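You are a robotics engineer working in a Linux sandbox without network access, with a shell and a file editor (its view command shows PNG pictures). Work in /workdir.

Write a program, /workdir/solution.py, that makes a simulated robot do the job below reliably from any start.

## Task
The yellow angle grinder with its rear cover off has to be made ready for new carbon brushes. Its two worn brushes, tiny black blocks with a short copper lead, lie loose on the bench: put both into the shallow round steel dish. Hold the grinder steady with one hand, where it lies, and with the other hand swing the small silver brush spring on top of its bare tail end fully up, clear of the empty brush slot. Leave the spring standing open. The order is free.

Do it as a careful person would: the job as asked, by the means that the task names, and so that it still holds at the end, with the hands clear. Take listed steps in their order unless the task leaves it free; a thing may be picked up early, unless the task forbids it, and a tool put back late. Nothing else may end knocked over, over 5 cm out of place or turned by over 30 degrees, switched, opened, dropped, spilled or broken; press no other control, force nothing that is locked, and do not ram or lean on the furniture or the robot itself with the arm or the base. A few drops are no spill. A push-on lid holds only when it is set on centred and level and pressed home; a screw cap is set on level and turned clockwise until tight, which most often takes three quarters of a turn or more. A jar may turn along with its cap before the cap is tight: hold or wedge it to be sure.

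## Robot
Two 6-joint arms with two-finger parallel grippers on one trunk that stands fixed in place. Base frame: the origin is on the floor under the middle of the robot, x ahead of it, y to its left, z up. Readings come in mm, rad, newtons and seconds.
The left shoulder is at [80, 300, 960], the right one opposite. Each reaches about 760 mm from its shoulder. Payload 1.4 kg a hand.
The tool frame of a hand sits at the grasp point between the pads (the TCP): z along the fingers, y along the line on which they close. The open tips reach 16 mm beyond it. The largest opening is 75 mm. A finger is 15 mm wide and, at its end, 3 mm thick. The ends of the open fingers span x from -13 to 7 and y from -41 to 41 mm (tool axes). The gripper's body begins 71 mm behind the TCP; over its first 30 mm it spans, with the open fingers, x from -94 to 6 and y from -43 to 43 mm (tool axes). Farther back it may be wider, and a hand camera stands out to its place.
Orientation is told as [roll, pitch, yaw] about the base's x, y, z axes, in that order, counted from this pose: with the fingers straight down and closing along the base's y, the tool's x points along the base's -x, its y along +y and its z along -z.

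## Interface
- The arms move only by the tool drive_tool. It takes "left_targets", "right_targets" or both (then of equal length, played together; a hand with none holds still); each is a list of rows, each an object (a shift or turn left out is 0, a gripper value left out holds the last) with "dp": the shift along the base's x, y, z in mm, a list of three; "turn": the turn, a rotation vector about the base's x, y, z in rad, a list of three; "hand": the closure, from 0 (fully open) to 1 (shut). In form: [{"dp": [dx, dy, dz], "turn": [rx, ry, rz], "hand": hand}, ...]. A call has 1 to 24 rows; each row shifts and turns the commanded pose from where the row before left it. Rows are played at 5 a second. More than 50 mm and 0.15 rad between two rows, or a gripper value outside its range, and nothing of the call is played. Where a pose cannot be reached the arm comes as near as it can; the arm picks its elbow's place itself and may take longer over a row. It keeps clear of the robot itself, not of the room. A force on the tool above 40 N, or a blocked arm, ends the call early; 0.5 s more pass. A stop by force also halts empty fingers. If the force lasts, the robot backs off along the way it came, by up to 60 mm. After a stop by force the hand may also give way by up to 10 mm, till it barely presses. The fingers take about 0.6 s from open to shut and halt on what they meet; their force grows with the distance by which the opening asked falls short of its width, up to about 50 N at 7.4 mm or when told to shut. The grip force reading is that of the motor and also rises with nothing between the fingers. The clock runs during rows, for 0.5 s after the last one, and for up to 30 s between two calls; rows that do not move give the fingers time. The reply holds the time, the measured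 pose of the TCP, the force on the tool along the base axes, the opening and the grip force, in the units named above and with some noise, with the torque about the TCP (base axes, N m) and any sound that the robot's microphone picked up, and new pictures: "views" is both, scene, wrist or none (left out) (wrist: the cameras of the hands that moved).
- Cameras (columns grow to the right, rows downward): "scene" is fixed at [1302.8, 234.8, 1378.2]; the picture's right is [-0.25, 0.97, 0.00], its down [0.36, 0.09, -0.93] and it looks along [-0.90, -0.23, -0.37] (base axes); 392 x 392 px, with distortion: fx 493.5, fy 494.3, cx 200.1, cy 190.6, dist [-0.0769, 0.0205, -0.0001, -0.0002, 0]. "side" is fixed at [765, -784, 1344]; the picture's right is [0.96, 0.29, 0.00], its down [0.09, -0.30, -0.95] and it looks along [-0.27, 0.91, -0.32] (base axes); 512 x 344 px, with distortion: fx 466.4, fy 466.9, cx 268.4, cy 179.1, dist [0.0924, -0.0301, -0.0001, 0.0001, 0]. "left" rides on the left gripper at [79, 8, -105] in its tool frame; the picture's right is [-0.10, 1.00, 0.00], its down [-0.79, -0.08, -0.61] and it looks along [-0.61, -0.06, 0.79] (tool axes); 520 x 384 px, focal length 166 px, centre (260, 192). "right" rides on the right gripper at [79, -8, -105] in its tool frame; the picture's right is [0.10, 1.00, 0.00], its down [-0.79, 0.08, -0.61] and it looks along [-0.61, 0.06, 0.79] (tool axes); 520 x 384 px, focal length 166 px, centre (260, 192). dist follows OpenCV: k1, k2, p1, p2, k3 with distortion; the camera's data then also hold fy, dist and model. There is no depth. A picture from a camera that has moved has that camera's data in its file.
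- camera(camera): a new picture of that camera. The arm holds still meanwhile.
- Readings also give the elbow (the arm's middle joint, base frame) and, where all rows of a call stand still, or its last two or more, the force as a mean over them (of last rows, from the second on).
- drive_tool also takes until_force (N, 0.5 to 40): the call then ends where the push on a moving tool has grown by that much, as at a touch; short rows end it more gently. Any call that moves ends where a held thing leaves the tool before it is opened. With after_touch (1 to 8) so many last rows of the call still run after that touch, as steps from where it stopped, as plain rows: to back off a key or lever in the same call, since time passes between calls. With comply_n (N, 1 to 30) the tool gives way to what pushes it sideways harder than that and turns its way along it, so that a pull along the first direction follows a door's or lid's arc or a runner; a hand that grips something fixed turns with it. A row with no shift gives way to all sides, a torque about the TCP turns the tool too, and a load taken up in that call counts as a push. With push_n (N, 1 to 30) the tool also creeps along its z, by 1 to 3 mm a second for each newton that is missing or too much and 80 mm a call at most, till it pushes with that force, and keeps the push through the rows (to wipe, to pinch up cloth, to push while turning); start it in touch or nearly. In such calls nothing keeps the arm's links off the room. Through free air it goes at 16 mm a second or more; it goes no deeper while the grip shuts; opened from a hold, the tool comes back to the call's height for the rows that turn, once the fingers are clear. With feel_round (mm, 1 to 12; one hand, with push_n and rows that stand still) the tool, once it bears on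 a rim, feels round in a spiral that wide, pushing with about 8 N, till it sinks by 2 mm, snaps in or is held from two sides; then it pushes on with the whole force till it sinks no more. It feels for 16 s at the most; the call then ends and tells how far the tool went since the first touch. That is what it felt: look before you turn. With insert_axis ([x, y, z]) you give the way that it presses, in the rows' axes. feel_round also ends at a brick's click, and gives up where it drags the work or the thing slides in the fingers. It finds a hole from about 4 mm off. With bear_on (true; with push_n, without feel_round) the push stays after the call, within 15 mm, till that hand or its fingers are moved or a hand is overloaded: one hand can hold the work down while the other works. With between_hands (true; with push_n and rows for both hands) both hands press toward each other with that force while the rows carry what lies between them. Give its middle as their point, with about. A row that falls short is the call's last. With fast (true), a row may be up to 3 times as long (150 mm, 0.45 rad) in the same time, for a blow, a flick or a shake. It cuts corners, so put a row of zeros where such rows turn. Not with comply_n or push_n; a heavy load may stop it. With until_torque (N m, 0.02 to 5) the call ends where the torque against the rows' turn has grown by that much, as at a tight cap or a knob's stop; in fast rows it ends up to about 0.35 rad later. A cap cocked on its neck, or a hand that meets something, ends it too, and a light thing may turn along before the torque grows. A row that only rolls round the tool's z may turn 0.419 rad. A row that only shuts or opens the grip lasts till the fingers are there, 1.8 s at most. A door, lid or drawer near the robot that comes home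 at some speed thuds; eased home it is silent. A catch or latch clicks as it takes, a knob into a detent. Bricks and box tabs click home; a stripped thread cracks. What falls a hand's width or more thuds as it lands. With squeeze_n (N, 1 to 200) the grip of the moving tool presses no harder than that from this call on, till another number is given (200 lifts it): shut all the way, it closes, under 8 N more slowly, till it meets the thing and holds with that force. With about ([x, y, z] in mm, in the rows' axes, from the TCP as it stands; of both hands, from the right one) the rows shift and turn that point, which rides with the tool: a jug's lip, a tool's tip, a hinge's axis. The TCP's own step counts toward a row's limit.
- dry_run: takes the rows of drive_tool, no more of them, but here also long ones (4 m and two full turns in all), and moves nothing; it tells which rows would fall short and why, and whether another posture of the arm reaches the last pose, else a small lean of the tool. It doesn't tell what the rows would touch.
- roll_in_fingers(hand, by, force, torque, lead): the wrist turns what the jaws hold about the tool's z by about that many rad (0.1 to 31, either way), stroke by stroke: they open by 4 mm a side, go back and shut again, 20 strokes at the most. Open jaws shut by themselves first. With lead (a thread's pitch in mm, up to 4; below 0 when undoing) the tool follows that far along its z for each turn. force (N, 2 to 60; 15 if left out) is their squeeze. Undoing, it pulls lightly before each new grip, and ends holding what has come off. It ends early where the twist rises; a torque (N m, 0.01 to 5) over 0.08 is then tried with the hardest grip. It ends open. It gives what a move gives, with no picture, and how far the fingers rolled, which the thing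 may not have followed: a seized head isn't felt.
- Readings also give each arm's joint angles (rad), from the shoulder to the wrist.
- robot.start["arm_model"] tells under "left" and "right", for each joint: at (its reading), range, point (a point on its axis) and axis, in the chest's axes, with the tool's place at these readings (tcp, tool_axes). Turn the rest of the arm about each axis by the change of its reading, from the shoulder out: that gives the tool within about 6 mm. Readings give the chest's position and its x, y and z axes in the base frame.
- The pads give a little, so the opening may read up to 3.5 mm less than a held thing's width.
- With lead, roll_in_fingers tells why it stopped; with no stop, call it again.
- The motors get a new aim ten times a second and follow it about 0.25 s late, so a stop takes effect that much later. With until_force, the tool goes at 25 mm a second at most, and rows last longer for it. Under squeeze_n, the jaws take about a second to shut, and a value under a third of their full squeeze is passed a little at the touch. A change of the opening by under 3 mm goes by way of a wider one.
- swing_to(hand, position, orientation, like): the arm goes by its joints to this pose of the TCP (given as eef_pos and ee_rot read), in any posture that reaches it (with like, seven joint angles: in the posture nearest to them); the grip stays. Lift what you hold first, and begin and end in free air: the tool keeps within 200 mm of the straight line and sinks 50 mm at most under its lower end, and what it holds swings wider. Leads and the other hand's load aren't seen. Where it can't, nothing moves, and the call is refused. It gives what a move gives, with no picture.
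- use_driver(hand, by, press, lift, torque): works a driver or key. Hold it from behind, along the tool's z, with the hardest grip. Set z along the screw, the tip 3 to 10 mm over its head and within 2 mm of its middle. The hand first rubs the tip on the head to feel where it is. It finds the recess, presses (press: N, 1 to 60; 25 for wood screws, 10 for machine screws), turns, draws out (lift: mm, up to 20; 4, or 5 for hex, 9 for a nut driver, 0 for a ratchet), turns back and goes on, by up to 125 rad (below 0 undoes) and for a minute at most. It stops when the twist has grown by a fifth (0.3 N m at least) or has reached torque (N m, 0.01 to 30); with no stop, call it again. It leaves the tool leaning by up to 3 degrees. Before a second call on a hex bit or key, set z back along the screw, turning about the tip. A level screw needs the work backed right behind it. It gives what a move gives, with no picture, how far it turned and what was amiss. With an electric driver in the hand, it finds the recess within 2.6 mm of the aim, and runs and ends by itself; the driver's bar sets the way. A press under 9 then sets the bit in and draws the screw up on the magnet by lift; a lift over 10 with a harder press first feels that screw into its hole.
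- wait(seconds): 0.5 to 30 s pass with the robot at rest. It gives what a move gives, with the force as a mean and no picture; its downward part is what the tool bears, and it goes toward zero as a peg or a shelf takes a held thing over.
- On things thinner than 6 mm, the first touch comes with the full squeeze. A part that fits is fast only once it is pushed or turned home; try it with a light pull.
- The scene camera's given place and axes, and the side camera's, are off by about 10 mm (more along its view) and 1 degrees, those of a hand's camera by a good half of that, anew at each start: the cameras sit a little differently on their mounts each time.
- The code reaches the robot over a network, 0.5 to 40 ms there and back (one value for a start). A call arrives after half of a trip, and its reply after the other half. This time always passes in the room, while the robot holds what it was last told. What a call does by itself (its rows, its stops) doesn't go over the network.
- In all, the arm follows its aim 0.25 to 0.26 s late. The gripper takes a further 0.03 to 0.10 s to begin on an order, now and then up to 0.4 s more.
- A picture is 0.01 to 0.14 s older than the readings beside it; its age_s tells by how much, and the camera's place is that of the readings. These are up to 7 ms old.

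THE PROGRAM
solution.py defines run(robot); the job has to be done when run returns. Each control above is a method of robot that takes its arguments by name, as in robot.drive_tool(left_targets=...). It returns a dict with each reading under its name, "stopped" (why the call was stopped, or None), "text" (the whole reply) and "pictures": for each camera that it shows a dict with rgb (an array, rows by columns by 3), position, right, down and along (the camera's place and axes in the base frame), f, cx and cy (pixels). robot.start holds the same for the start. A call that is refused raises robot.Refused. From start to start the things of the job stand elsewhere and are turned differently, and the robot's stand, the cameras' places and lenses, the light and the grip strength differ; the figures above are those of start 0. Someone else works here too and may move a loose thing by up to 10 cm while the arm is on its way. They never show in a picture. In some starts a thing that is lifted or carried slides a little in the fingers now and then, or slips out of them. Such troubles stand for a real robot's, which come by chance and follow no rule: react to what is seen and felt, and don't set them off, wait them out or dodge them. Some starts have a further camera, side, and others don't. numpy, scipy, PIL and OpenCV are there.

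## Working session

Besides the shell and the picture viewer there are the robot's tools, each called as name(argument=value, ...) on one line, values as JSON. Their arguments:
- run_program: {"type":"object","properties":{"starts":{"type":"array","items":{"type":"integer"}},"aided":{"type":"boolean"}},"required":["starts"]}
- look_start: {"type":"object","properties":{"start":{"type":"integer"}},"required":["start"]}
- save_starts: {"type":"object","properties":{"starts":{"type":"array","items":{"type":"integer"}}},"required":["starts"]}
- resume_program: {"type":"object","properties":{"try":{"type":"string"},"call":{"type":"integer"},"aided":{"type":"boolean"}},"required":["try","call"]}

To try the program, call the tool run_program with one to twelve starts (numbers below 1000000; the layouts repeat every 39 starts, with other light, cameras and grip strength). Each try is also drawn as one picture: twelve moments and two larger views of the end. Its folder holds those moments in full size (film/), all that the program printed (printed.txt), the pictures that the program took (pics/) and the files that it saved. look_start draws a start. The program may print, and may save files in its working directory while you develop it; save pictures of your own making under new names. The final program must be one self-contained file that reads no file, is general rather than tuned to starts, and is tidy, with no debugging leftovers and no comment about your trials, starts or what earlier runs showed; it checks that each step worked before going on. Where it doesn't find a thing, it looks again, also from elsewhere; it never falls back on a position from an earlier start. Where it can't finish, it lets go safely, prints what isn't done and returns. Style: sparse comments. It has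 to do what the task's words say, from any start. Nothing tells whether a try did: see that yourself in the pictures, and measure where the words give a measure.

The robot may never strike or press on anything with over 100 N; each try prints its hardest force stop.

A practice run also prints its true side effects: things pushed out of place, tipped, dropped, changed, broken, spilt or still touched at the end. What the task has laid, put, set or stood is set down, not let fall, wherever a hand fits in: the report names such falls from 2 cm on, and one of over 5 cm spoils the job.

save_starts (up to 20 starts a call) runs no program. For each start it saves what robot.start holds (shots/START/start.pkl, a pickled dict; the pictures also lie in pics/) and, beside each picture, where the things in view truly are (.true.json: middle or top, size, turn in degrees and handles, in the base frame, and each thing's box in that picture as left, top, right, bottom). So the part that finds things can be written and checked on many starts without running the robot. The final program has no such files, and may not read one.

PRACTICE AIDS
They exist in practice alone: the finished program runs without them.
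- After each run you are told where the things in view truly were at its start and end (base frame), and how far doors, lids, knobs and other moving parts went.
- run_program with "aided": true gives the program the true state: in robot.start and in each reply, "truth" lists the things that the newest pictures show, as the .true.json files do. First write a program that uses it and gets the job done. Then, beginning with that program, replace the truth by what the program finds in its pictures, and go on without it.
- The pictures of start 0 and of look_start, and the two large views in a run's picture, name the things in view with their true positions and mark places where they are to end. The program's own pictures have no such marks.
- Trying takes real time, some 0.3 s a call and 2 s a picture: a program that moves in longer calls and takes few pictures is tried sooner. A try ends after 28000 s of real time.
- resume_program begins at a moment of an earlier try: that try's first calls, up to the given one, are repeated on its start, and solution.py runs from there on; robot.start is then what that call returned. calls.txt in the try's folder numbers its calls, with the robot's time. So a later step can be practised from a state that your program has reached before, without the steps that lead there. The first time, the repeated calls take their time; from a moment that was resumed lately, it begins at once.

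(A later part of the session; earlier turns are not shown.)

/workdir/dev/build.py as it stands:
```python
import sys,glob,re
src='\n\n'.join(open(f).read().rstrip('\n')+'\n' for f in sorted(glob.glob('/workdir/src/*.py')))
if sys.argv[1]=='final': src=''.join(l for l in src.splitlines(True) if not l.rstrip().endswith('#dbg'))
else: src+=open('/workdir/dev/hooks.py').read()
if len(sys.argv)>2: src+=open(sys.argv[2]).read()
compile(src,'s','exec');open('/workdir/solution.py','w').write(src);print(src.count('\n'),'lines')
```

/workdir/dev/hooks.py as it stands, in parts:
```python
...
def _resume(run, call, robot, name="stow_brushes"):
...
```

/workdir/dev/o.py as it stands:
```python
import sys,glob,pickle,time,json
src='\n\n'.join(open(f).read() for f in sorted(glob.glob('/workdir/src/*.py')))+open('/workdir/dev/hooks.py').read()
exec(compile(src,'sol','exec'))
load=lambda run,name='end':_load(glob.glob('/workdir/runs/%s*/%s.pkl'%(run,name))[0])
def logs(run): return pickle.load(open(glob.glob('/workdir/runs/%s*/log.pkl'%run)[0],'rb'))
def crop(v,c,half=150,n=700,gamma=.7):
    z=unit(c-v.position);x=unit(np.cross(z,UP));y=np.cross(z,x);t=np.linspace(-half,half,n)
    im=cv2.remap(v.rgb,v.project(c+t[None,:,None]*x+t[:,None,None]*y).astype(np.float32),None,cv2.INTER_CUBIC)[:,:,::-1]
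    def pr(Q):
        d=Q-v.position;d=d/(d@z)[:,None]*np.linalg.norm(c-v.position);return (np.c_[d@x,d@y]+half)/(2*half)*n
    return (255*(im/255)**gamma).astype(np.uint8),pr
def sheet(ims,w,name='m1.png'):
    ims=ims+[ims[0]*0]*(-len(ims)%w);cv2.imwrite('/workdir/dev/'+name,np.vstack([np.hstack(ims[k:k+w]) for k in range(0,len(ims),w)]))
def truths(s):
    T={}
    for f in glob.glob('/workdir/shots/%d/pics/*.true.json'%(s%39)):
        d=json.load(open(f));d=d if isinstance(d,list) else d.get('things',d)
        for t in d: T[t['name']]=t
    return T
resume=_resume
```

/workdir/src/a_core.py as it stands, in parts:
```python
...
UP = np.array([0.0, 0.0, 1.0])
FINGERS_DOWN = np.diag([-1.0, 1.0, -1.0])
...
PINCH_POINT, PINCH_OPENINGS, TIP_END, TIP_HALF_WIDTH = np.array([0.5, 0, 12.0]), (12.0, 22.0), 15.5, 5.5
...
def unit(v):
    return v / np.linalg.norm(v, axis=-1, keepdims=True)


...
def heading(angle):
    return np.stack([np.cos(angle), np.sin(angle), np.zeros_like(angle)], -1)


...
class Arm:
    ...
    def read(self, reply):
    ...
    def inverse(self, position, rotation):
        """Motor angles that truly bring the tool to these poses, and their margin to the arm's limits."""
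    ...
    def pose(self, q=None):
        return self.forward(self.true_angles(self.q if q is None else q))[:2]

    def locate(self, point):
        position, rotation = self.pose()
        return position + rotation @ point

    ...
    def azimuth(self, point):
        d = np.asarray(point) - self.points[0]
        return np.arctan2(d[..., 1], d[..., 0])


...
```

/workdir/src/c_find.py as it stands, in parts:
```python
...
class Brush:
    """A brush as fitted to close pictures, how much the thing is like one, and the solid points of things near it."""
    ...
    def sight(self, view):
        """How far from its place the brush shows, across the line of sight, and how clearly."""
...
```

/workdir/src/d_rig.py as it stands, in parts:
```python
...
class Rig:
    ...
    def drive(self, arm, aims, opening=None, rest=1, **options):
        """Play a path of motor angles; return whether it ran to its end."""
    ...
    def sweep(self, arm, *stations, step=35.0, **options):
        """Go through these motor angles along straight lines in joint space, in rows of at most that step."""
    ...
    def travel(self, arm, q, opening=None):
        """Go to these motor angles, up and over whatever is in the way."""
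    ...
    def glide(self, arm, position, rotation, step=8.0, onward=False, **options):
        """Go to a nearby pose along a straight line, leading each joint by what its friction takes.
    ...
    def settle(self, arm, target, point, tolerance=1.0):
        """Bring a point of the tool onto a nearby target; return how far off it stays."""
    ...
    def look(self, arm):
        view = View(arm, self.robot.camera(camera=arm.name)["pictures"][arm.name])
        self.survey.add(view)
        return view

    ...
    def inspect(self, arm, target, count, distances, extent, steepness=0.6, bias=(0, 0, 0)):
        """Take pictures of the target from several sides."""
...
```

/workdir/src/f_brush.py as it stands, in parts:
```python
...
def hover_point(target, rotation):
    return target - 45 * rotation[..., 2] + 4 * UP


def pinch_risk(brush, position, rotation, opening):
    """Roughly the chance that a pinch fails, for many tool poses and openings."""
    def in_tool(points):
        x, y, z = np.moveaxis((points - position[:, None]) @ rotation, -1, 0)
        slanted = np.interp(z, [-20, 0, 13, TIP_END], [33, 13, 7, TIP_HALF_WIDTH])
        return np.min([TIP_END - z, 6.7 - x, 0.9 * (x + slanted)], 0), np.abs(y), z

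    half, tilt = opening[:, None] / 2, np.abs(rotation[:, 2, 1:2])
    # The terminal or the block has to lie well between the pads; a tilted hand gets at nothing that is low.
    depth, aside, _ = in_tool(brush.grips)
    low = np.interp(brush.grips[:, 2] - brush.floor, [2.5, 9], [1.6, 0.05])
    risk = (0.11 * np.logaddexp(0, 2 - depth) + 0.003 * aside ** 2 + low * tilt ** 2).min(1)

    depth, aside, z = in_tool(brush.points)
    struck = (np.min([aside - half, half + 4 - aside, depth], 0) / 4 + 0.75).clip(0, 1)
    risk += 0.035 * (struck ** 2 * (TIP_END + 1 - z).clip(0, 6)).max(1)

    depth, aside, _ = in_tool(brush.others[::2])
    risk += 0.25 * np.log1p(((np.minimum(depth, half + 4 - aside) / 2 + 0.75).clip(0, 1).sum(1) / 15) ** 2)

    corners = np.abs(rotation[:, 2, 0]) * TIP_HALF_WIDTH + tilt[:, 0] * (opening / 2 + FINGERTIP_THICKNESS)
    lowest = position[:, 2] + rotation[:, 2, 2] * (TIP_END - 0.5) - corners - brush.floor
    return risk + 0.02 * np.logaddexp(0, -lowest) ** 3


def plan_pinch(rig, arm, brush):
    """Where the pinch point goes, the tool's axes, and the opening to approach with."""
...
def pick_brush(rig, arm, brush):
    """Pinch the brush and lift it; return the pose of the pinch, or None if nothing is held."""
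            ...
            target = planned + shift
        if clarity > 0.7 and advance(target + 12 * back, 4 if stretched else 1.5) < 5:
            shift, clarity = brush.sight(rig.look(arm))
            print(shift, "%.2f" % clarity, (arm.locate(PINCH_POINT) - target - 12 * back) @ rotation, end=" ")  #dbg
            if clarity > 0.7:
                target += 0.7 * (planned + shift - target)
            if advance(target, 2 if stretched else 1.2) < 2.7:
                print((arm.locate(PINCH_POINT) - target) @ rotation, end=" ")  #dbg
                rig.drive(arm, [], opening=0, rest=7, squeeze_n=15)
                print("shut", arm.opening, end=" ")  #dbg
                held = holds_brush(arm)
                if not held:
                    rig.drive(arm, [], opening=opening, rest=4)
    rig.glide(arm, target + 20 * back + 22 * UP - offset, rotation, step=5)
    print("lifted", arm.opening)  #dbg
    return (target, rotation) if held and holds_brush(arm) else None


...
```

resume_program(try="045_start188", call=65)

```text
start 188: the program ran to its end; ended at 138 s after 3 calls; force stops 0; side effects: none; picture: runs/047_start188/film.png
truly, at the start (base frame, mm): worn carbon brush middle [683.0, -195.0, 927.0], turned -19.0 degrees; steel parts dish middle [665.0, -20.0, 941.0], turned -90.0 degrees; used carbon brush middle [650.0, -176.0, 927.0], turned -90.0 degrees; angle grinder middle [531.0, 82.0, 959.0], turned 0.0 degrees; solder spool middle [509.0, 342.0, 938.0], turned -90.0 degrees; rear cover middle [530.0, -341.0, 950.0], turned 1.0 degrees; worn grinding disc middle [530.0, 198.0, 938.0], turned -90.0 degrees; cross-head screwdriver middle [519.0, -163.0, 928.0], turned -66.0 degrees; disc guard middle [540.0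, 169.0, 940.0], turned to -0.0 degrees (shut -40.0, open 40.0); spindle lock button middle [520.0, 157.0, 1002.0], slid to -0.0 (shut 0.0, open 4.0); cover screw middle [519.0, -508.0, 923.0], turned -140.0 degrees; side handle middle [464.0, 560.0, 941.0], turned 172.0 degrees; soldering gun middle [587.0, 557.0, 936.0], turned -103.0 degrees; tape measure middle [635.0, 331.0, 937.0], turned -87.0 degrees; grinder cord middle [629.0, -431.0, 929.0]; grinder switch middle [565.0, 71.0, 963.0], slid to -0.0 (shut 0.0, open 12.0)
truly, at the end (base frame, mm): worn carbon brush middle [683.0, -195.0, 927.0], turned -19.0 degrees; steel parts dish middle [665.0, -20.0, 941.0], turned -90.0 degrees; used carbon brush middle [662.0, -177.0, 923.0], turned -2.0 degrees; angle grinder middle [531.0, 82.0, 959.0], turned 0.0 degrees; cross-head screwdriver middle [519.0, -163.0, 928.0], turned -66.0 degrees; solder offcut middle [576.0, -111.0, 921.0], turned -90.0 degrees; grinder plug middle [740.0, -209.0, 933.0], turned -70.0 degrees; combination pliers handle middle [753.0, -316.0, 929.0], turned to 0.0 degrees (shut 0.0, open 32.0); rear cover middle [530.0, -341.0, 950.0], turned 1.0 degrees; solder spool middle [509.0, 342.0, 938.0], turned -90.0 degrees; spindle lock button middle [520.0, 157.0, 1002.0], slid to -0.0 (shut 0.0, open 4.0); combination pliers middle [768.0, -343.0, 929.0], turned 178.0 degrees; worn grinding disc middle [530.0, 198.0, 938.0], turned -90.0 degrees; pin spanner middle [819.0, -43.0, 924.0], turned -84.0 degrees; disc guard middle [540.0, 169.0, 940.0], turned to -0.0 degrees (shut -40.0, open 40.0); grinder cord middle [629.0, -431.0, 929.0]
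truly, parts that move: disc guard turns from -40 (shut) to 40 (open) degrees: -0 at the start, -0 to -0 on the way, -0 at the end; spindle lock button slides from 0 (shut) to 4 (open) mm: -0 at the start, -0 to -0 on the way, -0 at the end; grinder switch slides from 0 (shut) to 12 (open) mm: -0 at the start, -0 to -0 on the way, -0 at the end; brush box flap turns from 0 (shut) to 130 (open) degrees: -0 at the start, -0 to -0 on the way, -0 at the end; combination pliers handle turns from 0 (shut) to 32 (open) degrees: 0 at the start, 0 to 0 on the way, 0 at the end
0.1 0.1 2.9000000000000057
0.1 0.0
0.1 0.2
```

```bash
cd /workdir && cat > dev/x_close.py <<'E'
def run(robot):
    z={"dp":[0,0,0]};ims=[]
    def shot():
        p=robot.camera(camera='right')['pictures']['right']['rgb'];ims.append(cv2.resize(p[130:210,230:310],None,fx=4,fy=4,interpolation=cv2.INTER_CUBIC))
    shot()
    for w in (17,13,9,5,0):
        r=robot.drive_tool(right_targets=[dict(z,hand=1-w/75)]+[z]*3,squeeze_n=5);print(r['right_gripper_width'],r['right_finger_force']);shot()
    cv2.imwrite('close.png',np.vstack([np.hstack(ims[:3]),np.hstack(ims[3:])])[:,:,::-1])
E
python dev/build.py dev dev/x_close.py
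```

```text
1647 lines
```

resume_program(try="045_start188", call=65)

```text
start 188: the program ran to its end; ended at 139 s after 11 calls; force stops 0; side effects: none; picture: runs/048_start188/film.png
truly, at the start (base frame, mm): worn carbon brush middle [683.0, -195.0, 927.0], turned -19.0 degrees; steel parts dish middle [665.0, -20.0, 941.0], turned -90.0 degrees; used carbon brush middle [650.0, -176.0, 927.0], turned -90.0 degrees; angle grinder middle [531.0, 82.0, 959.0], turned 0.0 degrees; solder spool middle [509.0, 342.0, 938.0], turned -90.0 degrees; rear cover middle [530.0, -341.0, 950.0], turned 1.0 degrees; worn grinding disc middle [530.0, 198.0, 938.0], turned -90.0 degrees; cross-head screwdriver middle [519.0, -163.0, 928.0], turned -66.0 degrees; disc guard middle [540.0, 169.0, 940.0], turned to -0.0 degrees (shut -40.0, open 40.0); spindle lock button middle [520.0, 157.0, 1002.0], slid to -0.0 (shut 0.0, open 4.0); cover screw middle [519.0, -508.0, 923.0], turned -140.0 degrees; side handle middle [464.0, 560.0, 941.0], turned 172.0 degrees; soldering gun middle [587.0, 557.0, 936.0], turned -103.0 degrees; tape measure middle [635.0, 331.0, 937.0], turned -87.0 degrees; grinder cord middle [629.0, -431.0, 929.0]; grinder switch middle [565.0, 71.0, 963.0], slid to -0.0 (shut 0.0, open 12.0)
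truly, at the end (base frame, mm): worn carbon brush middle [683.0, -195.0, 927.0], turned -19.0 degrees; steel parts dish middle [665.0, -20.0, 941.0], turned -90.0 degrees; used carbon brush middle [662.0, -177.0, 923.0], turned -2.0 degrees; angle grinder middle [531.0, 82.0, 959.0], turned 0.0 degrees; grinder plug middle [740.0, -209.0, 933.0], turned -70.0 degrees; solder offcut middle [576.0, -111.0, 921.0], turned -90.0 degrees; cross-head screwdriver middle [519.0, -163.0, 928.0], turned -66.0 degrees; combination pliers handle middle [753.0, -316.0, 929.0], turned to 0.0 degrees (shut 0.0, open 32.0); rear cover middle [530.0, -341.0, 950.0], turned 1.0 degrees; guard clamp lever middle [509.0, 221.0, 955.0], turned to -0.0 degrees (shut 0.0, open 70.0); solder spool middle [509.0, 342.0, 938.0], turned -90.0 degrees; combination pliers middle [768.0, -343.0, 929.0], turned 178.0 degrees; spindle lock button middle [520.0, 157.0, 1002.0], slid to -0.0 (shut 0.0, open 4.0); pin spanner middle [819.0, -43.0, 924.0], turned -84.0 degrees; worn grinding disc middle [530.0, 198.0, 938.0], turned -90.0 degrees; disc guard middle [540.0, 169.0, 940.0], turned to -0.0 degrees (shut -40.0, open 40.0)
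truly, parts that move: disc guard turns from -40 (shut) to 40 (open) degrees: -0 at the start, -0 to -0 on the way, -0 at the end; spindle lock button slides from 0 (shut) to 4 (open) mm: -0 at the start, -0 to -0 on the way, -0 at the end; grinder switch slides from 0 (shut) to 12 (open) mm: -0 at the start, -0 to -0 on the way, -0 at the end; combination pliers handle turns from 0 (shut) to 32 (open) degrees: 0 at the start, 0 to 0 on the way, 0 at the end; guard clamp lever turns from 0 (shut) to 70 (open) degrees: -0 at the start, -0 to -0 on the way, -0 at the end
17.8 0.1
13.7 0.1
9.5 0.2
5.3 0.0
0.0 17.4
```

View /workdir/runs/048_start188/close.png

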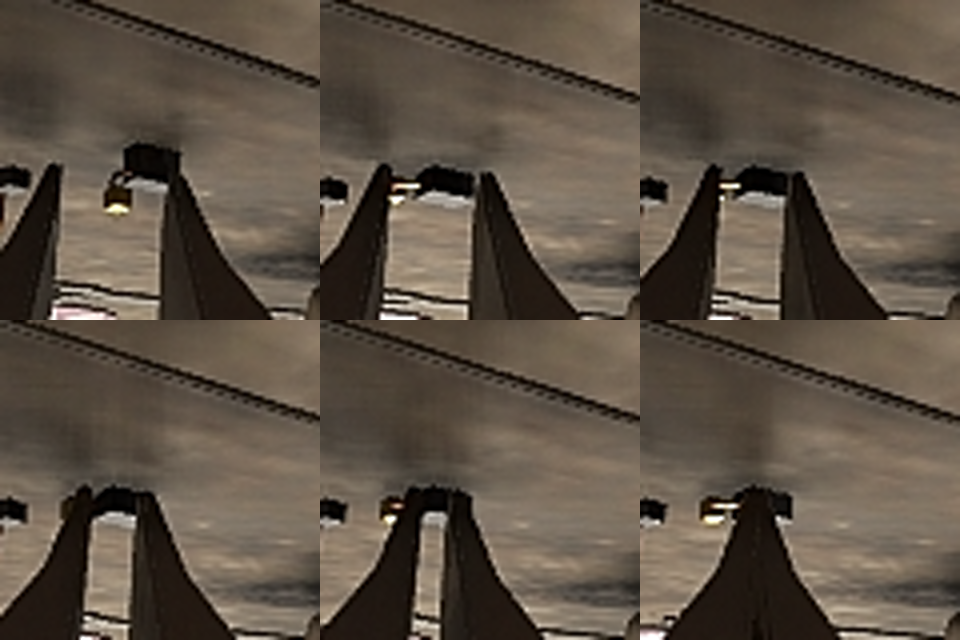

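```bash
cd /workdir && cat > dev/t95.py <<'E'
exec(open('/workdir/dev/o.py').read())
import re,os
rows=[]
for d in sorted(glob.glob('/workdir/runs/0*')):
    n=int(os.path.basename(d)[:3])
    if n not in (29,33,34,43,44,45) and n<49 or not os.path.exists(d+'/log.pkl'): continue
    t=open(d+('/dbg.txt' if os.path.exists(d+'/dbg.txt') else '/printed.txt')).read()
    log,calls=pickle.load(open(d+'/log.pkl','rb'))
    ks=[k for k in range(1,len(calls)) if calls[k][1].get('squeeze_n') in (15,5) and 'right_targets' in calls[k][1] and log[k-1].get('right_gripper_width',0)>10]
    ms=[m for m in re.findall(r'([wu]) \[([^\]]*)\]\npinch cost (\S+) lean (\S+) tilt (\S+) open (\S+) bend \S+ gap \S+ \[([^\]]*)\].*\n(.*)',t) if 'shut' in m[7]]
    for k,m in zip(ks,ms):
        R=Rotation.from_euler('xyz',log[k]['right_ee_rot']).as_matrix()@FINGERS_DOWN
        ang=np.array(m[1].split(),float);a=heading(np.radians(ang[0]))
        rows.append((m[0],abs(a@R[:,1]),ang[1:],m[2],m[3],m[4],m[5],m[6],log[k]['right_gripper_width'],os.path.basename(d)))
for f in 'uw':
    for r in sorted([r for r in rows if r[0]==f and float(r[3])<0.3 and not r[2].any()],key=lambda r:r[1]): print(f,'%.2f'%r[1],*r[3:9],'' if 2<r[8]<8 else r[9]+' <<<')
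E
python dev/t95.py
```

```text
u 0.03 0.02 0.52 0.49 17  0.8  0.1 -2.1 5.0 
u 0.08 0.02 0.53 0.48 17  0.9  0.1 -2.  5.1 
u 0.22 0.01 0.85 -0.29 16 -0.1  0.  -2.6 6.8 
u 0.22 0.01 0.86 -0.29 16 -0.1 -0.1 -2.7 4.7 
u 0.23 0.01 0.87 -0.33 16  0.1 -0.1 -2.7 5.1 
u 0.23 0.01 0.84 -0.31 16 -2.  -0.  -1.9 3.9 
u 0.28 0.01 0.81 -0.30 17 -0.1  0.1 -2.8 0.0 044_start176 <<<
u 0.28 0.01 0.84 -0.31 17  0.2  0.  -2.6 3.7 
u 0.30 0.01 0.85 -0.27 17 -0.2  0.  -2.7 4.9 
u 0.31 0.01 0.81 -0.32 18 -0.  -0.1 -2.7 5.1 
u 0.32 0.01 0.80 -0.29 19  0.   0.  -2.7 4.9 
u 0.35 0.01 0.84 -0.23 19 -0.3 -0.1 -2.8 5.1 
u 0.38 0.01 0.82 -0.27 18 -0.1 -0.1 -2.8 4.3 
u 0.54 0.01 0.55 -0.29 17 -1.9  0.1 -3.3 4.3 
u 0.55 0.02 0.72 -0.62 14 -2.7  0.2 -2.3 6.1 
u 0.60 0.02 0.66 -0.57 13 -2.5  0.1 -2.4 4.6 
u 0.62 0.02 0.64 -0.55 13 -2.5  0.2 -2.1 6.7 
u 0.64 0.01 0.56 -0.43 17 -2.4  0.1 -2.6 6.3 
u 0.64 0.01 0.57 -0.40 17 -2.   0.2 -2.8 6.0 
u 0.64 0.03 0.73 0.44 14  1.6  0.  -1.2 6.4 
u 0.66 0.01 0.56 -0.37 19 -2.3  0.1 -2.7 6.6 
u 0.72 0.01 0.53 -0.30 19 -2.6 -0.  -2.5 6.4 
u 0.75 0.01 0.70 0.28 21  0.8 -0.  -1.9 5.3 
u 0.76 0.01 0.70 0.32 20  0.6 -0.1 -2.2 6.4 
u 0.77 0.02 0.63 0.37 19  1.3 -0.1 -1.5 3.1 
w 0.07 0.01 0.67 -0.27 17 -0.3 -0.1 -3.  3.8 
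w 0.08 0.00 0.82 0.24 18 -0.4  0.1 -3.2 4.4 
w 0.11 0.01 0.88 -0.36 15 -0.1  0.  -2.8 4.3 
w 0.20 0.00 0.71 0.01 19 -1.4 -0.1 -3.6 4.5 
w 0.26 0.01 0.69 0.00 19 -1.7 -0.  -5.6 5.1 
w 0.26 0.06 0.71 -0.31 17 3.1 0.3 0.4 5.2 
w 0.29 0.02 0.56 -0.30 22  1.7 -0.1 -1.  5.4 
w 0.31 0.09 1.14 -0.90 13  1.9  0.4 -0.6 0.0 034_start138 <<<
w 0.35 0.08 1.13 -0.90 14  1.5  0.6 -0.9 3.1 
w 0.47 0.03 0.91 0.55 16  0.7  0.1 -1.9 6.5 
w 0.48 0.03 0.39 -0.19 20  2.2 -0.  -0.4 5.5 
w 0.53 0.03 0.80 -0.43 22  1.5 -0.5 -1.2 4.1 
w 0.54 0.03 0.81 0.64 13 -2.5 -0.2 -2.3 6.6 
w 0.55 0.03 0.68 -0.49 22  2.2 -0.8 -0.6 6.5 
w 0.60 0.01 0.43 -0.13 20  1.4  0.1 -0.8 5.1 
w 0.60 0.00 0.72 -0.01 22 -1.6  0.  -5.2 4.0 
w 0.62 0.00 0.71 0.01 16 -1.4 -0.  -4.1 4.2 
w 0.63 0.00 0.68 -0.00 22 -1.5 -0.  -4.6 4.2 
w 0.69 0.02 0.95 -0.56 13  0.6 -0.1 -2.  6.8 
w 0.71 0.00 0.63 -0.03 17 -1.2  0.1 -3.9 4.1 
w 0.77 0.01 0.91 -0.40 16 -0.1 -0.  -2.8 7.6 
w 0.79 0.00 0.77 0.00 22 -1.5  0.1 -4.4 4.0 
w 0.80 0.00 0.80 -0.08 22 -0.9  0.  -4.6 4.3 
w 0.83 0.01 0.84 0.02 21  1.   0.1 -2.  4.1 
w 0.93 0.00 0.74 0.03 22 -2.3  0.1 -2.  7.4 
w 0.98 0.01 0.73 0.16 21  0.5 -0.  -2.8 19.4 045_start191 <<<
```

```bash
cd /workdir && python - <<'E'
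p='src/f_brush.py';s=open(p).read()
s=s.replace('''    risk += 0.035 * (struck ** 2 * (TIP_END + 1 - z).clip(0, 6)).max(1)
''','''    risk += 0.035 * (struck ** 2 * (TIP_END + 1 - z).clip(0, 6)).max(1)
    # A finger that closes onto a far end of the brush first tips it over.
    risk += 0.001 * ((depth / 5 + 1).clip(0, 1) * (aside - 5).clip(0) ** 2).max(1)
''')
s=s.replace('''                rig.drive(arm, [], opening=0, rest=7, squeeze_n=15)
''','''                for squeeze in (5, 15):
                    rig.drive(arm, [], opening=0, rest=6, squeeze_n=squeeze)
''')
open(p,'w').write(s)
E
cat > dev/t96.py <<'E'
exec(open('/workdir/dev/o.py').read())
for run in sys.argv[1:]:
    rig,keep,trace=load(run);n=0
    for k in keep:
        if len(k)==4 and k[2]>0.22 and n<2:
            n+=1
            b=Brush(k[0],k[1],rig.room.bench);t,R,o=plan_pinch(rig,rig.right,b)
            print('   along %.2f'%abs(heading(b.pose[3])@R[:,1]),"wu"[b.form[1][2] > 3],np.degrees(b.pose[3:]).round())
E
python dev/t96.py 045_start188 045_start191 044_start176 045_start184 | cut -d']' -f2- ; python - <<'E'
exec(open('/workdir/dev/o.py').read())
log,calls=logs('045_start170')
print([k for k in range(1,135) if calls[k][0]=='camera'])
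E
```

```text
 pinch cost 0.01 lean 0.55 tilt -0.30 open 16 bend 0.88 gap 15.6 [-2.4  0.2 -2.7] others 0

 pinch cost 0.12 lean 0.66 tilt 0.00 open 22 bend 0.66 gap 14.5 [-2.8 -6.2  6.4] others 90

 pinch cost 0.01 lean 0.82 tilt -0.27 open 17 bend 0.84 gap 16.2 [ 0.4 -0.1 -2.2] others 0

 pinch cost 0.01 lean 0.60 tilt 0.09 open 18 bend 0.89 gap 15.9 [-2.8  0.  -1.7] others 5

 pinch cost 0.01 lean 0.81 tilt -0.31 open 16 bend 0.85 gap 15.9 [ 0.4 -0.1 -2.3] others 3

 pinch cost 0.14 lean 0.69 tilt -0.00 open 22 bend 0.64 gap 13.4 [ 8.7 -7.4 -2.6] others 1

 pinch cost 0.01 lean 0.90 tilt -0.40 open 16 bend 0.82 gap 16.2 [-0.3  0.1 -2.7] others 2

 pinch cost 0.01 lean 0.47 tilt -0.38 open 18 bend 0.87 gap 29.9 [-2.7 -0.1 -2.1] others 5

[8, 10, 12, 14, 16, 18, 20, 22, 24, 26, 28, 30, 32, 34, 36, 38, 40, 42, 46, 48, 52, 56, 60, 76, 84, 89, 94, 99, 104, 108, 112, 116]
```

```bash
cd /workdir && cat > dev/x_turn.py <<'E'
def turn_brush(rig, arm, brush, rotation):
    side = unit(np.cross(UP, heading(arm.azimuth(brush.terminal))))
    side *= np.sign(side @ rotation[:, 0])
    back, offset = -rotation[:, 2], rotation @ PINCH_POINT
    start = brush.terminal - 15 * side + back * 1.5
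    if not rig.travel(arm, arm.inverse(hover_point(start, rotation) - offset, rotation)[0], opening=0): return
    for k, distance in enumerate((28, 12, 0)):
        rig.glide(arm, start + distance * back - offset, rotation, step=3, onward=k > 0)
        print((arm.locate(PINCH_POINT) - start - distance * back) @ rotation, end=' ')
    print('settle', rig.settle(arm, start, PINCH_POINT, 1.5))
    v = rig.look(arm); shift, clarity = brush.sight(v); print(shift, clarity); ims=[v.rgb]
    for _ in range(14):
        d = brush.terminal + shift - arm.locate(PINCH_POINT)
        print(d @ rotation, '%.1f' % (d @ side), end='; ')
        if d @ side < 2.5: break
        rig.sweep(arm, arm.aim + np.eye(6)[0] * arm.signs[0] * np.sign(side @ np.cross(UP, heading(arm.azimuth(start)))) * 2 / 760, rest=1)
        ims.append(robot_.camera(camera=arm.name)['pictures'][arm.name]['rgb'])
    ims=[cv2.resize(p[130:210,230:310],None,fx=3,fy=3,interpolation=cv2.INTER_CUBIC) for p in ims[-10:]];ims+=[ims[0]*0]*(10-len(ims))
    cv2.imwrite('turn.png',np.vstack([np.hstack(ims[:5]),np.hstack(ims[5:])])[:,:,::-1])
    rig.glide(arm, start + 5 * side + 25 * back + 15 * UP - offset, rotation, step=5)

def run(robot):
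    global robot_; robot_=robot
    rig=_resume('045_start170',104,robot,'map_room');arm=rig.right
    place=np.array([788,-58,930.])
    brush=Brush(rig.inspect(arm,place,3,(80,260),30),place,rig.room.bench);print(brush.pose)
    target,rotation,opening=plan_pinch(rig,arm,brush)
    turn_brush(rig,arm,brush,rotation)
    brush=Brush(rig.inspect(arm,place,3,(80,260),30),place,rig.room.bench);print(brush.terminal,np.degrees(brush.pose[3:]))
    pick_brush(rig,arm,brush)
E
python dev/build.py dev dev/x_turn.py
```

```text
1672 lines
```

resume_program(try="045_start170", call=104)

```text
start 170: the program ran to its end; ended at 337 s after 90 calls; force stops 0; side effects: none; picture: runs/049_start170/film.png
truly, at the start (base frame, mm): worn carbon brush middle [787.0, -50.0, 927.0], turned 13.0 degrees; steel parts dish middle [720.0, 68.0, 941.0], turned 4.0 degrees; used carbon brush middle [700.0, -76.0, 927.0], turned -90.0 degrees; angle grinder middle [581.0, 182.0, 959.0], turned 0.0 degrees; worn grinding disc middle [580.0, 298.0, 938.0], turned -90.0 degrees; disc guard middle [590.0, 269.0, 940.0], turned to -0.0 degrees (shut -40.0, open 40.0); cover screw middle [569.0, -408.0, 923.0], turned -140.0 degrees; rear cover middle [580.0, -241.0, 950.0], turned 1.0 degrees; spindle lock button middle [570.0, 257.0, 1002.0], slid to -0.0 (shut 0.0, open 4.0); solder spool middle [559.0, 442.0, 938.0], turned -90.0 degrees; grinder switch middle [615.0, 171.0, 963.0], slid to -0.0 (shut 0.0, open 12.0); cross-head screwdriver middle [569.0, -63.0, 928.0], turned -66.0 degrees; grinder cord middle [679.0, -331.0, 929.0]; tape hook middle [653.0, 448.0, 937.0], slid to -0.0 (shut 0.0, open 48.0); tape measure middle [685.0, 431.0, 937.0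], turned -87.0 degrees; blue lead middle [740.0, 316.0, 921.0], turned -76.0 degrees
truly, at the end (base frame, mm): worn carbon brush middle [792.0, -45.0, 923.0], turned 21.0 degrees; steel parts dish middle [721.0, 70.0, 941.0], turned 6.0 degrees; used carbon brush middle [694.0, 100.0, 937.0], turned 25.0 degrees; angle grinder middle [581.0, 182.0, 959.0], turned 0.0 degrees; upper brush spring middle [583.0, 109.0, 973.0], turned to 0.0 degrees (shut 0.0, open 80.0); grinder plug middle [790.0, -109.0, 933.0], turned -70.0 degrees; combination pliers handle middle [803.0, -216.0, 929.0], turned to 0.0 degrees (shut 0.0, open 32.0); pin spanner middle [869.0, 57.0, 924.0], turned -84.0 degrees; spindle lock button middle [570.0, 257.0, 1002.0], slid to -0.0 (shut 0.0, open 4.0); cross-head screwdriver middle [569.0, -62.0, 928.0], turned -67.0 degrees; combination pliers middle [818.0, -243.0, 929.0], turned 178.0 degrees; new grinding disc middle [975.0, 10.0, 921.0], turned -50.0 degrees; worn grinding disc middle [580.0, 298.0, 938.0], turned -90.0 degrees; disc guard middle [590.0, 269.0, 940.0], turned to -0.0 degrees (shut -40.0, open 40.0); rear cover middle [580.0, -240.0, 950.0], turned 2.0 degrees; solder spool middle [559.0, 442.0, 938.0], turned -90.0 degrees
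truly, parts that move: disc guard turns from -40 (shut) to 40 (open) degrees: -0 at the start, -0 to -0 on the way, -0 at the end; spindle lock button slides from 0 (shut) to 4 (open) mm: -0 at the start, -0 to -0 on the way, -0 at the end; grinder switch slides from 0 (shut) to 12 (open) mm: -0 at the start, -0 to -0 on the way, -0 at the end; tape hook slides from 0 (shut) to 48 (open) mm: -0 at the start, -0 to -0 on the way, -0 at the end; brush box flap turns from 0 (shut) to 130 (open) degrees: -0 at the start, -0 to -0 on the way, -0 at the end; combination pliers handle turns from 0 (shut) to 32 (open) degrees: 0 at the start, 0 to 0 on the way, 0 at the end; upper brush spring turns from 0 (shut) to 80 (open) degrees: 0 at the start, 0 to 0 on the way, 0 at the end
[0.48 bulk 0.00 copper 0.14 block 0.99] [789.3 -57.6 929.2   0.3   0.    0. ]
pinch cost 0.51 lean 1.25 tilt -0.87 open 12 bend 0.47 gap 5.8 [ 2.6 -1.9  0.1] others 0
[ 0.6 -2.   1.3] [-0.1 -0.9  0.1] [-0.1 -3.5 -0.7] settle 0.25213386490976875
[ 1.8 -1.2 -1.3] 1.1253104295049394
[15.9 -4.7 -0.4] 16.2; [15.8 -4.4 -0.4] 16.0; [16.3 -4.5 -0.5] 16.6; [16.7 -4.4 -0.6] 16.9; [16.3 -5.  -0.4] 16.7; [14.4 -5.2 -0. ] 14.9; [13.6 -4.  -0.5] 14.0; [11.4 -6.  -0. ] 12.4; [10.  -6.1 -0.2] 11.2; [ 7.5 -7.3  0.3] 9.1; [ 7.  -7.3  0.4] 8.7; [ 6.8 -7.2  0.5] 8.4; [ 3.8 -6.1 -0.1] 5.4; [ 1.9 -4.9  1. ] 3.0; [0.53 bulk 0.01 copper 0.18 block 0.99] [793.3 -65.1 928.5] [17.5  0.   0. ]
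pinch cost 0.50 lean 1.26 tilt -0.87 open 12 bend 0.48 gap 6.5 [ 4.5 -1.1  1.7] others 0
sight [-0.4  0.1 -0.8] 1.17 [-0.1 -0.  -1. ] 1.31 [-0.5  0.3  1.2] [-0.8 -2.  -0.1] shut 0.1 lifted 12.0
```

View /workdir/runs/049_start170/turn.png

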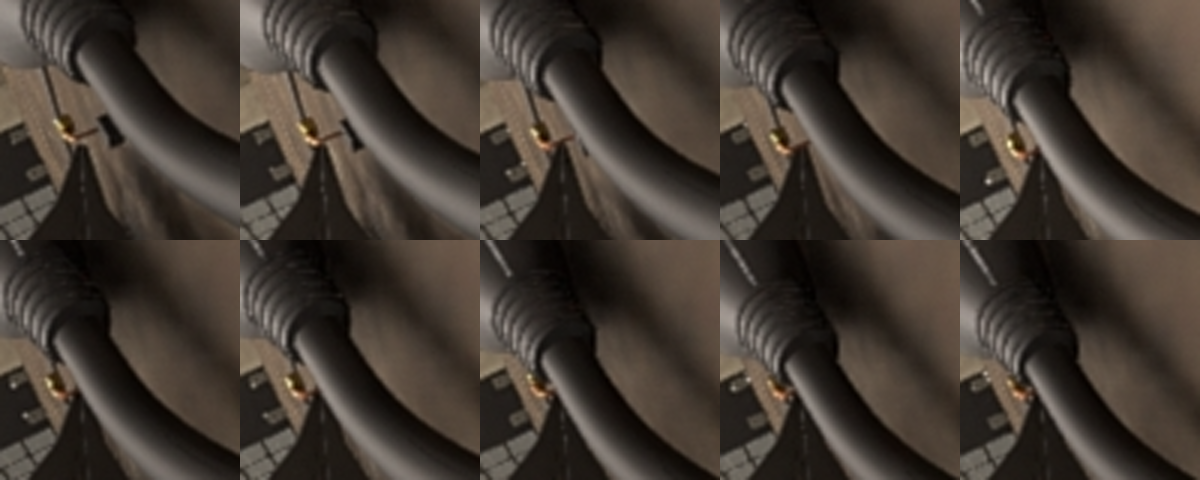

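```bash
cd /workdir && sed -i 's/start = brush.terminal - 15 \* side + back \* 1.5/start = brush.terminal - 15 * side + back * 0.5 + 5.5 * UP/' dev/x_turn.py && python dev/build.py dev dev/x_turn.py
```

```text
1672 lines
```

resume_program(try="045_start170", call=104)

```text
start 170: the program ran to its end; ended at 325 s after 76 calls; force stops 0; side effects: none; picture: runs/050_start170/film.png
truly, at the start (base frame, mm): worn carbon brush middle [787.0, -50.0, 927.0], turned 13.0 degrees; steel parts dish middle [720.0, 68.0, 941.0], turned 4.0 degrees; used carbon brush middle [700.0, -76.0, 927.0], turned -90.0 degrees; angle grinder middle [581.0, 182.0, 959.0], turned 0.0 degrees; worn grinding disc middle [580.0, 298.0, 938.0], turned -90.0 degrees; disc guard middle [590.0, 269.0, 940.0], turned to -0.0 degrees (shut -40.0, open 40.0); cover screw middle [569.0, -408.0, 923.0], turned -140.0 degrees; rear cover middle [580.0, -241.0, 950.0], turned 1.0 degrees; spindle lock button middle [570.0, 257.0, 1002.0], slid to -0.0 (shut 0.0, open 4.0); solder spool middle [559.0, 442.0, 938.0], turned -90.0 degrees; grinder switch middle [615.0, 171.0, 963.0], slid to -0.0 (shut 0.0, open 12.0); cross-head screwdriver middle [569.0, -63.0, 928.0], turned -66.0 degrees; grinder cord middle [679.0, -331.0, 929.0]; tape hook middle [653.0, 448.0, 937.0], slid to -0.0 (shut 0.0, open 48.0); tape measure middle [685.0, 431.0, 937.0], turned -87.0 degrees; blue lead middle [740.0, 316.0, 921.0], turned -76.0 degrees
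truly, at the end (base frame, mm): worn carbon brush middle [798.0, -63.0, 923.0], turned 1.0 degrees; steel parts dish middle [721.0, 69.0, 941.0], turned 5.0 degrees; used carbon brush middle [693.0, 99.0, 937.0], turned 25.0 degrees; angle grinder middle [581.0, 182.0, 959.0], turned 0.0 degrees; grinder plug middle [790.0, -109.0, 933.0], turned -70.0 degrees; combination pliers handle middle [803.0, -216.0, 929.0], turned to 0.0 degrees (shut 0.0, open 32.0); pin spanner middle [869.0, 57.0, 924.0], turned -84.0 degrees; cross-head screwdriver middle [569.0, -62.0, 928.0], turned -67.0 degrees; spindle lock button middle [570.0, 257.0, 1002.0], slid to -0.0 (shut 0.0, open 4.0); combination pliers middle [818.0, -243.0, 929.0], turned 178.0 degrees; guard clamp lever middle [559.0, 321.0, 955.0], turned to -0.0 degrees (shut 0.0, open 70.0); worn grinding disc middle [580.0, 298.0, 938.0], turned -90.0 degrees; disc guard middle [590.0, 269.0, 940.0], turned to -0.0 degrees (shut -40.0, open 40.0); new grinding disc middle [975.0, 10.0, 921.0], turned -50.0 degrees; rear cover middle [580.0, -240.0, 950.0], turned 2.0 degrees; solder spool middle [559.0, 442.0, 938.0], turned -90.0 degrees
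truly, parts that move: disc guard turns from -40 (shut) to 40 (open) degrees: -0 at the start, -0 to -0 on the way, -0 at the end; spindle lock button slides from 0 (shut) to 4 (open) mm: -0 at the start, -0 to -0 on the way, -0 at the end; grinder switch slides from 0 (shut) to 12 (open) mm: -0 at the start, -0 to -0 on the way, -0 at the end; tape hook slides from 0 (shut) to 48 (open) mm: -0 at the start, -0 to -0 on the way, -0 at the end; guard clamp lever turns from 0 (shut) to 70 (open) degrees: -0 at the start, -0 to -0 on the way, -0 at the end; brush box flap turns from 0 (shut) to 130 (open) degrees: -0 at the start, -0 to -0 on the way, -0 at the end; combination pliers handle turns from 0 (shut) to 32 (open) degrees: 0 at the start, 0 to 0 on the way, 0 at the end
[0.49 bulk 0.00 copper 0.15 block 0.99] [789.6 -57.6 929.    0.2   0.    0. ]
pinch cost 0.52 lean 1.25 tilt -0.87 open 12 bend 0.46 gap 5.6 [ 2.3 -1.5  0.1] others 0
[ 0.7 -2.9  0.9] [-1.3 -0.6 -0.2] [0.4 0.8 0.7] settle 1.145724744360121
[ 2.3 -1.2  0.7] 1.199540337920189
[17.1 -2.6 -0.7] 16.8; [17.4 -1.5 -2.1] 17.0; [17.1 -1.9 -0.8] 16.6; [16.5 -3.6 -1.4] 16.7; [15.5 -3.4 -1.7] 15.8; [14.5 -3.8 -1.7] 14.9; [13.2 -2.8 -2.3] 13.6; [10.8 -3.2 -2.4] 11.5; [ 8.9 -3.4 -1.9] 9.8; [ 6.6 -4.3 -1.7] 7.8; [ 3.9 -3.9 -1. ] 5.0; [ 2.2 -4.5 -0.2] 3.5; [ 1.2 -4.3 -0.6] 2.6; [ 0.9 -4.4 -0.8] 2.3; [0.47 bulk 0.08 copper 0.16 block 0.99] [793.5 -73.6 918.9] [18.6  0.  90. ]
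pinch cost 1.84 lean 1.11 tilt -0.90 open 12 bend 0.47 gap 9.6 [17.7  2.7  7.2] others 216
sight [-1.4 -0.1 -1.4] 1.59 [-1.7  0.4 -0.9] 1.51 [ 0.9 -2.   0.5] [-0.9 -1.3 -0.7] shut 0.2 lifted 11.7
```

View /workdir/runs/050_start170/turn.png

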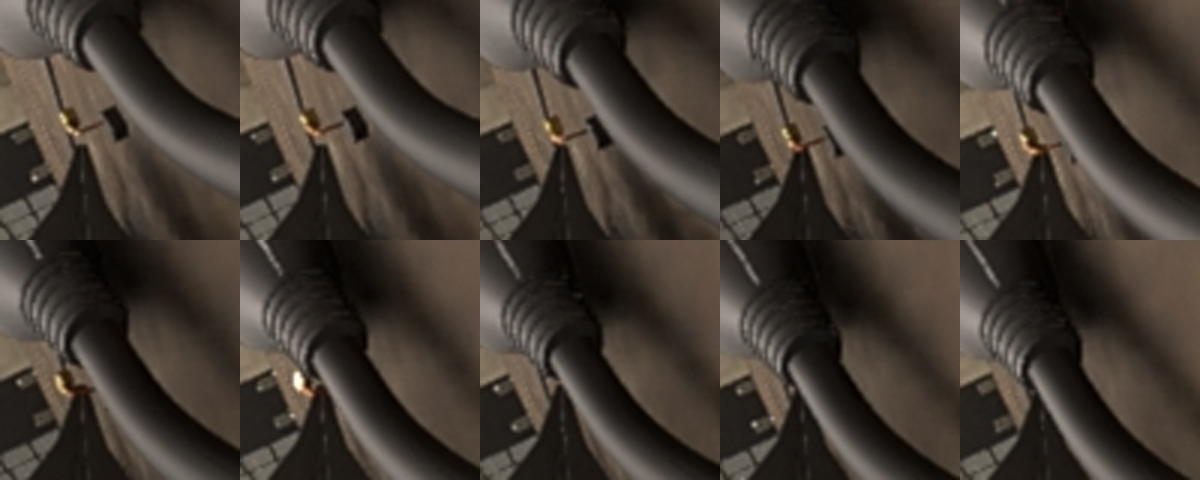

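```bash
cd /workdir && ls -la runs/045_start186 runs/045_start187 runs/045_start189 | head -30; tail -3 runs/045_start186/calls.txt 2>/dev/null | cut -c1-200; python dev/build.py dev
```

```text
runs/045_start186:
total 145432
drwxr-xr-x   4 agent agent     4096 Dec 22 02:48 .
drwxr-xr-x 102 agent agent     4096 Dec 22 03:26 ..
drwxr-xr-x   2 agent agent    12288 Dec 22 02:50 .link
-rw-r--r--   1 agent agent 62959944 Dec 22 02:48 held.pkl
-rw-r--r--   1 agent agent 31454794 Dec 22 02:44 map_room.pkl
drwxr-xr-x   2 agent agent     4096 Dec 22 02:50 pics
-rw-r--r--   1 agent agent        0 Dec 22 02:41 printed.txt
-rw-r--r--   1 agent agent    85959 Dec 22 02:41 solution.py
-rw-r--r--   1 agent agent 54388247 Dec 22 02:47 stow_brushes.pkl

runs/045_start187:
total 134096
drwxr-xr-x   4 agent agent     4096 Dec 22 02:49 .
drwxr-xr-x 102 agent agent     4096 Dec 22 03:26 ..
drwxr-xr-x   2 agent agent    12288 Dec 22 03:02 .link
-rw-r--r--   1 agent agent 57410327 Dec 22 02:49 held.pkl
-rw-r--r--   1 agent agent 30576297 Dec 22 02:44 map_room.pkl
drwxr-xr-x   2 agent agent     4096 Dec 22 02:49 pics
-rw-r--r--   1 agent agent        0 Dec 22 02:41 printed.txt
-rw-r--r--   1 agent agent    85959 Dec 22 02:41 solution.py
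-rw-r--r--   1 agent agent 49210358 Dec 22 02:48 stow_brushes.pkl

runs/045_start189:
total 93988
drwxr-xr-x   4 agent agent     4096 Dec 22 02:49 .
drwxr-xr-x 102 agent agent     4096 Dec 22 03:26 ..
drwxr-xr-x   2 agent agent    12288 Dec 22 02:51 .link
-rw-r--r--   1 agent agent 31317715 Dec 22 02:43 map_room.pkl
1642 lines
```

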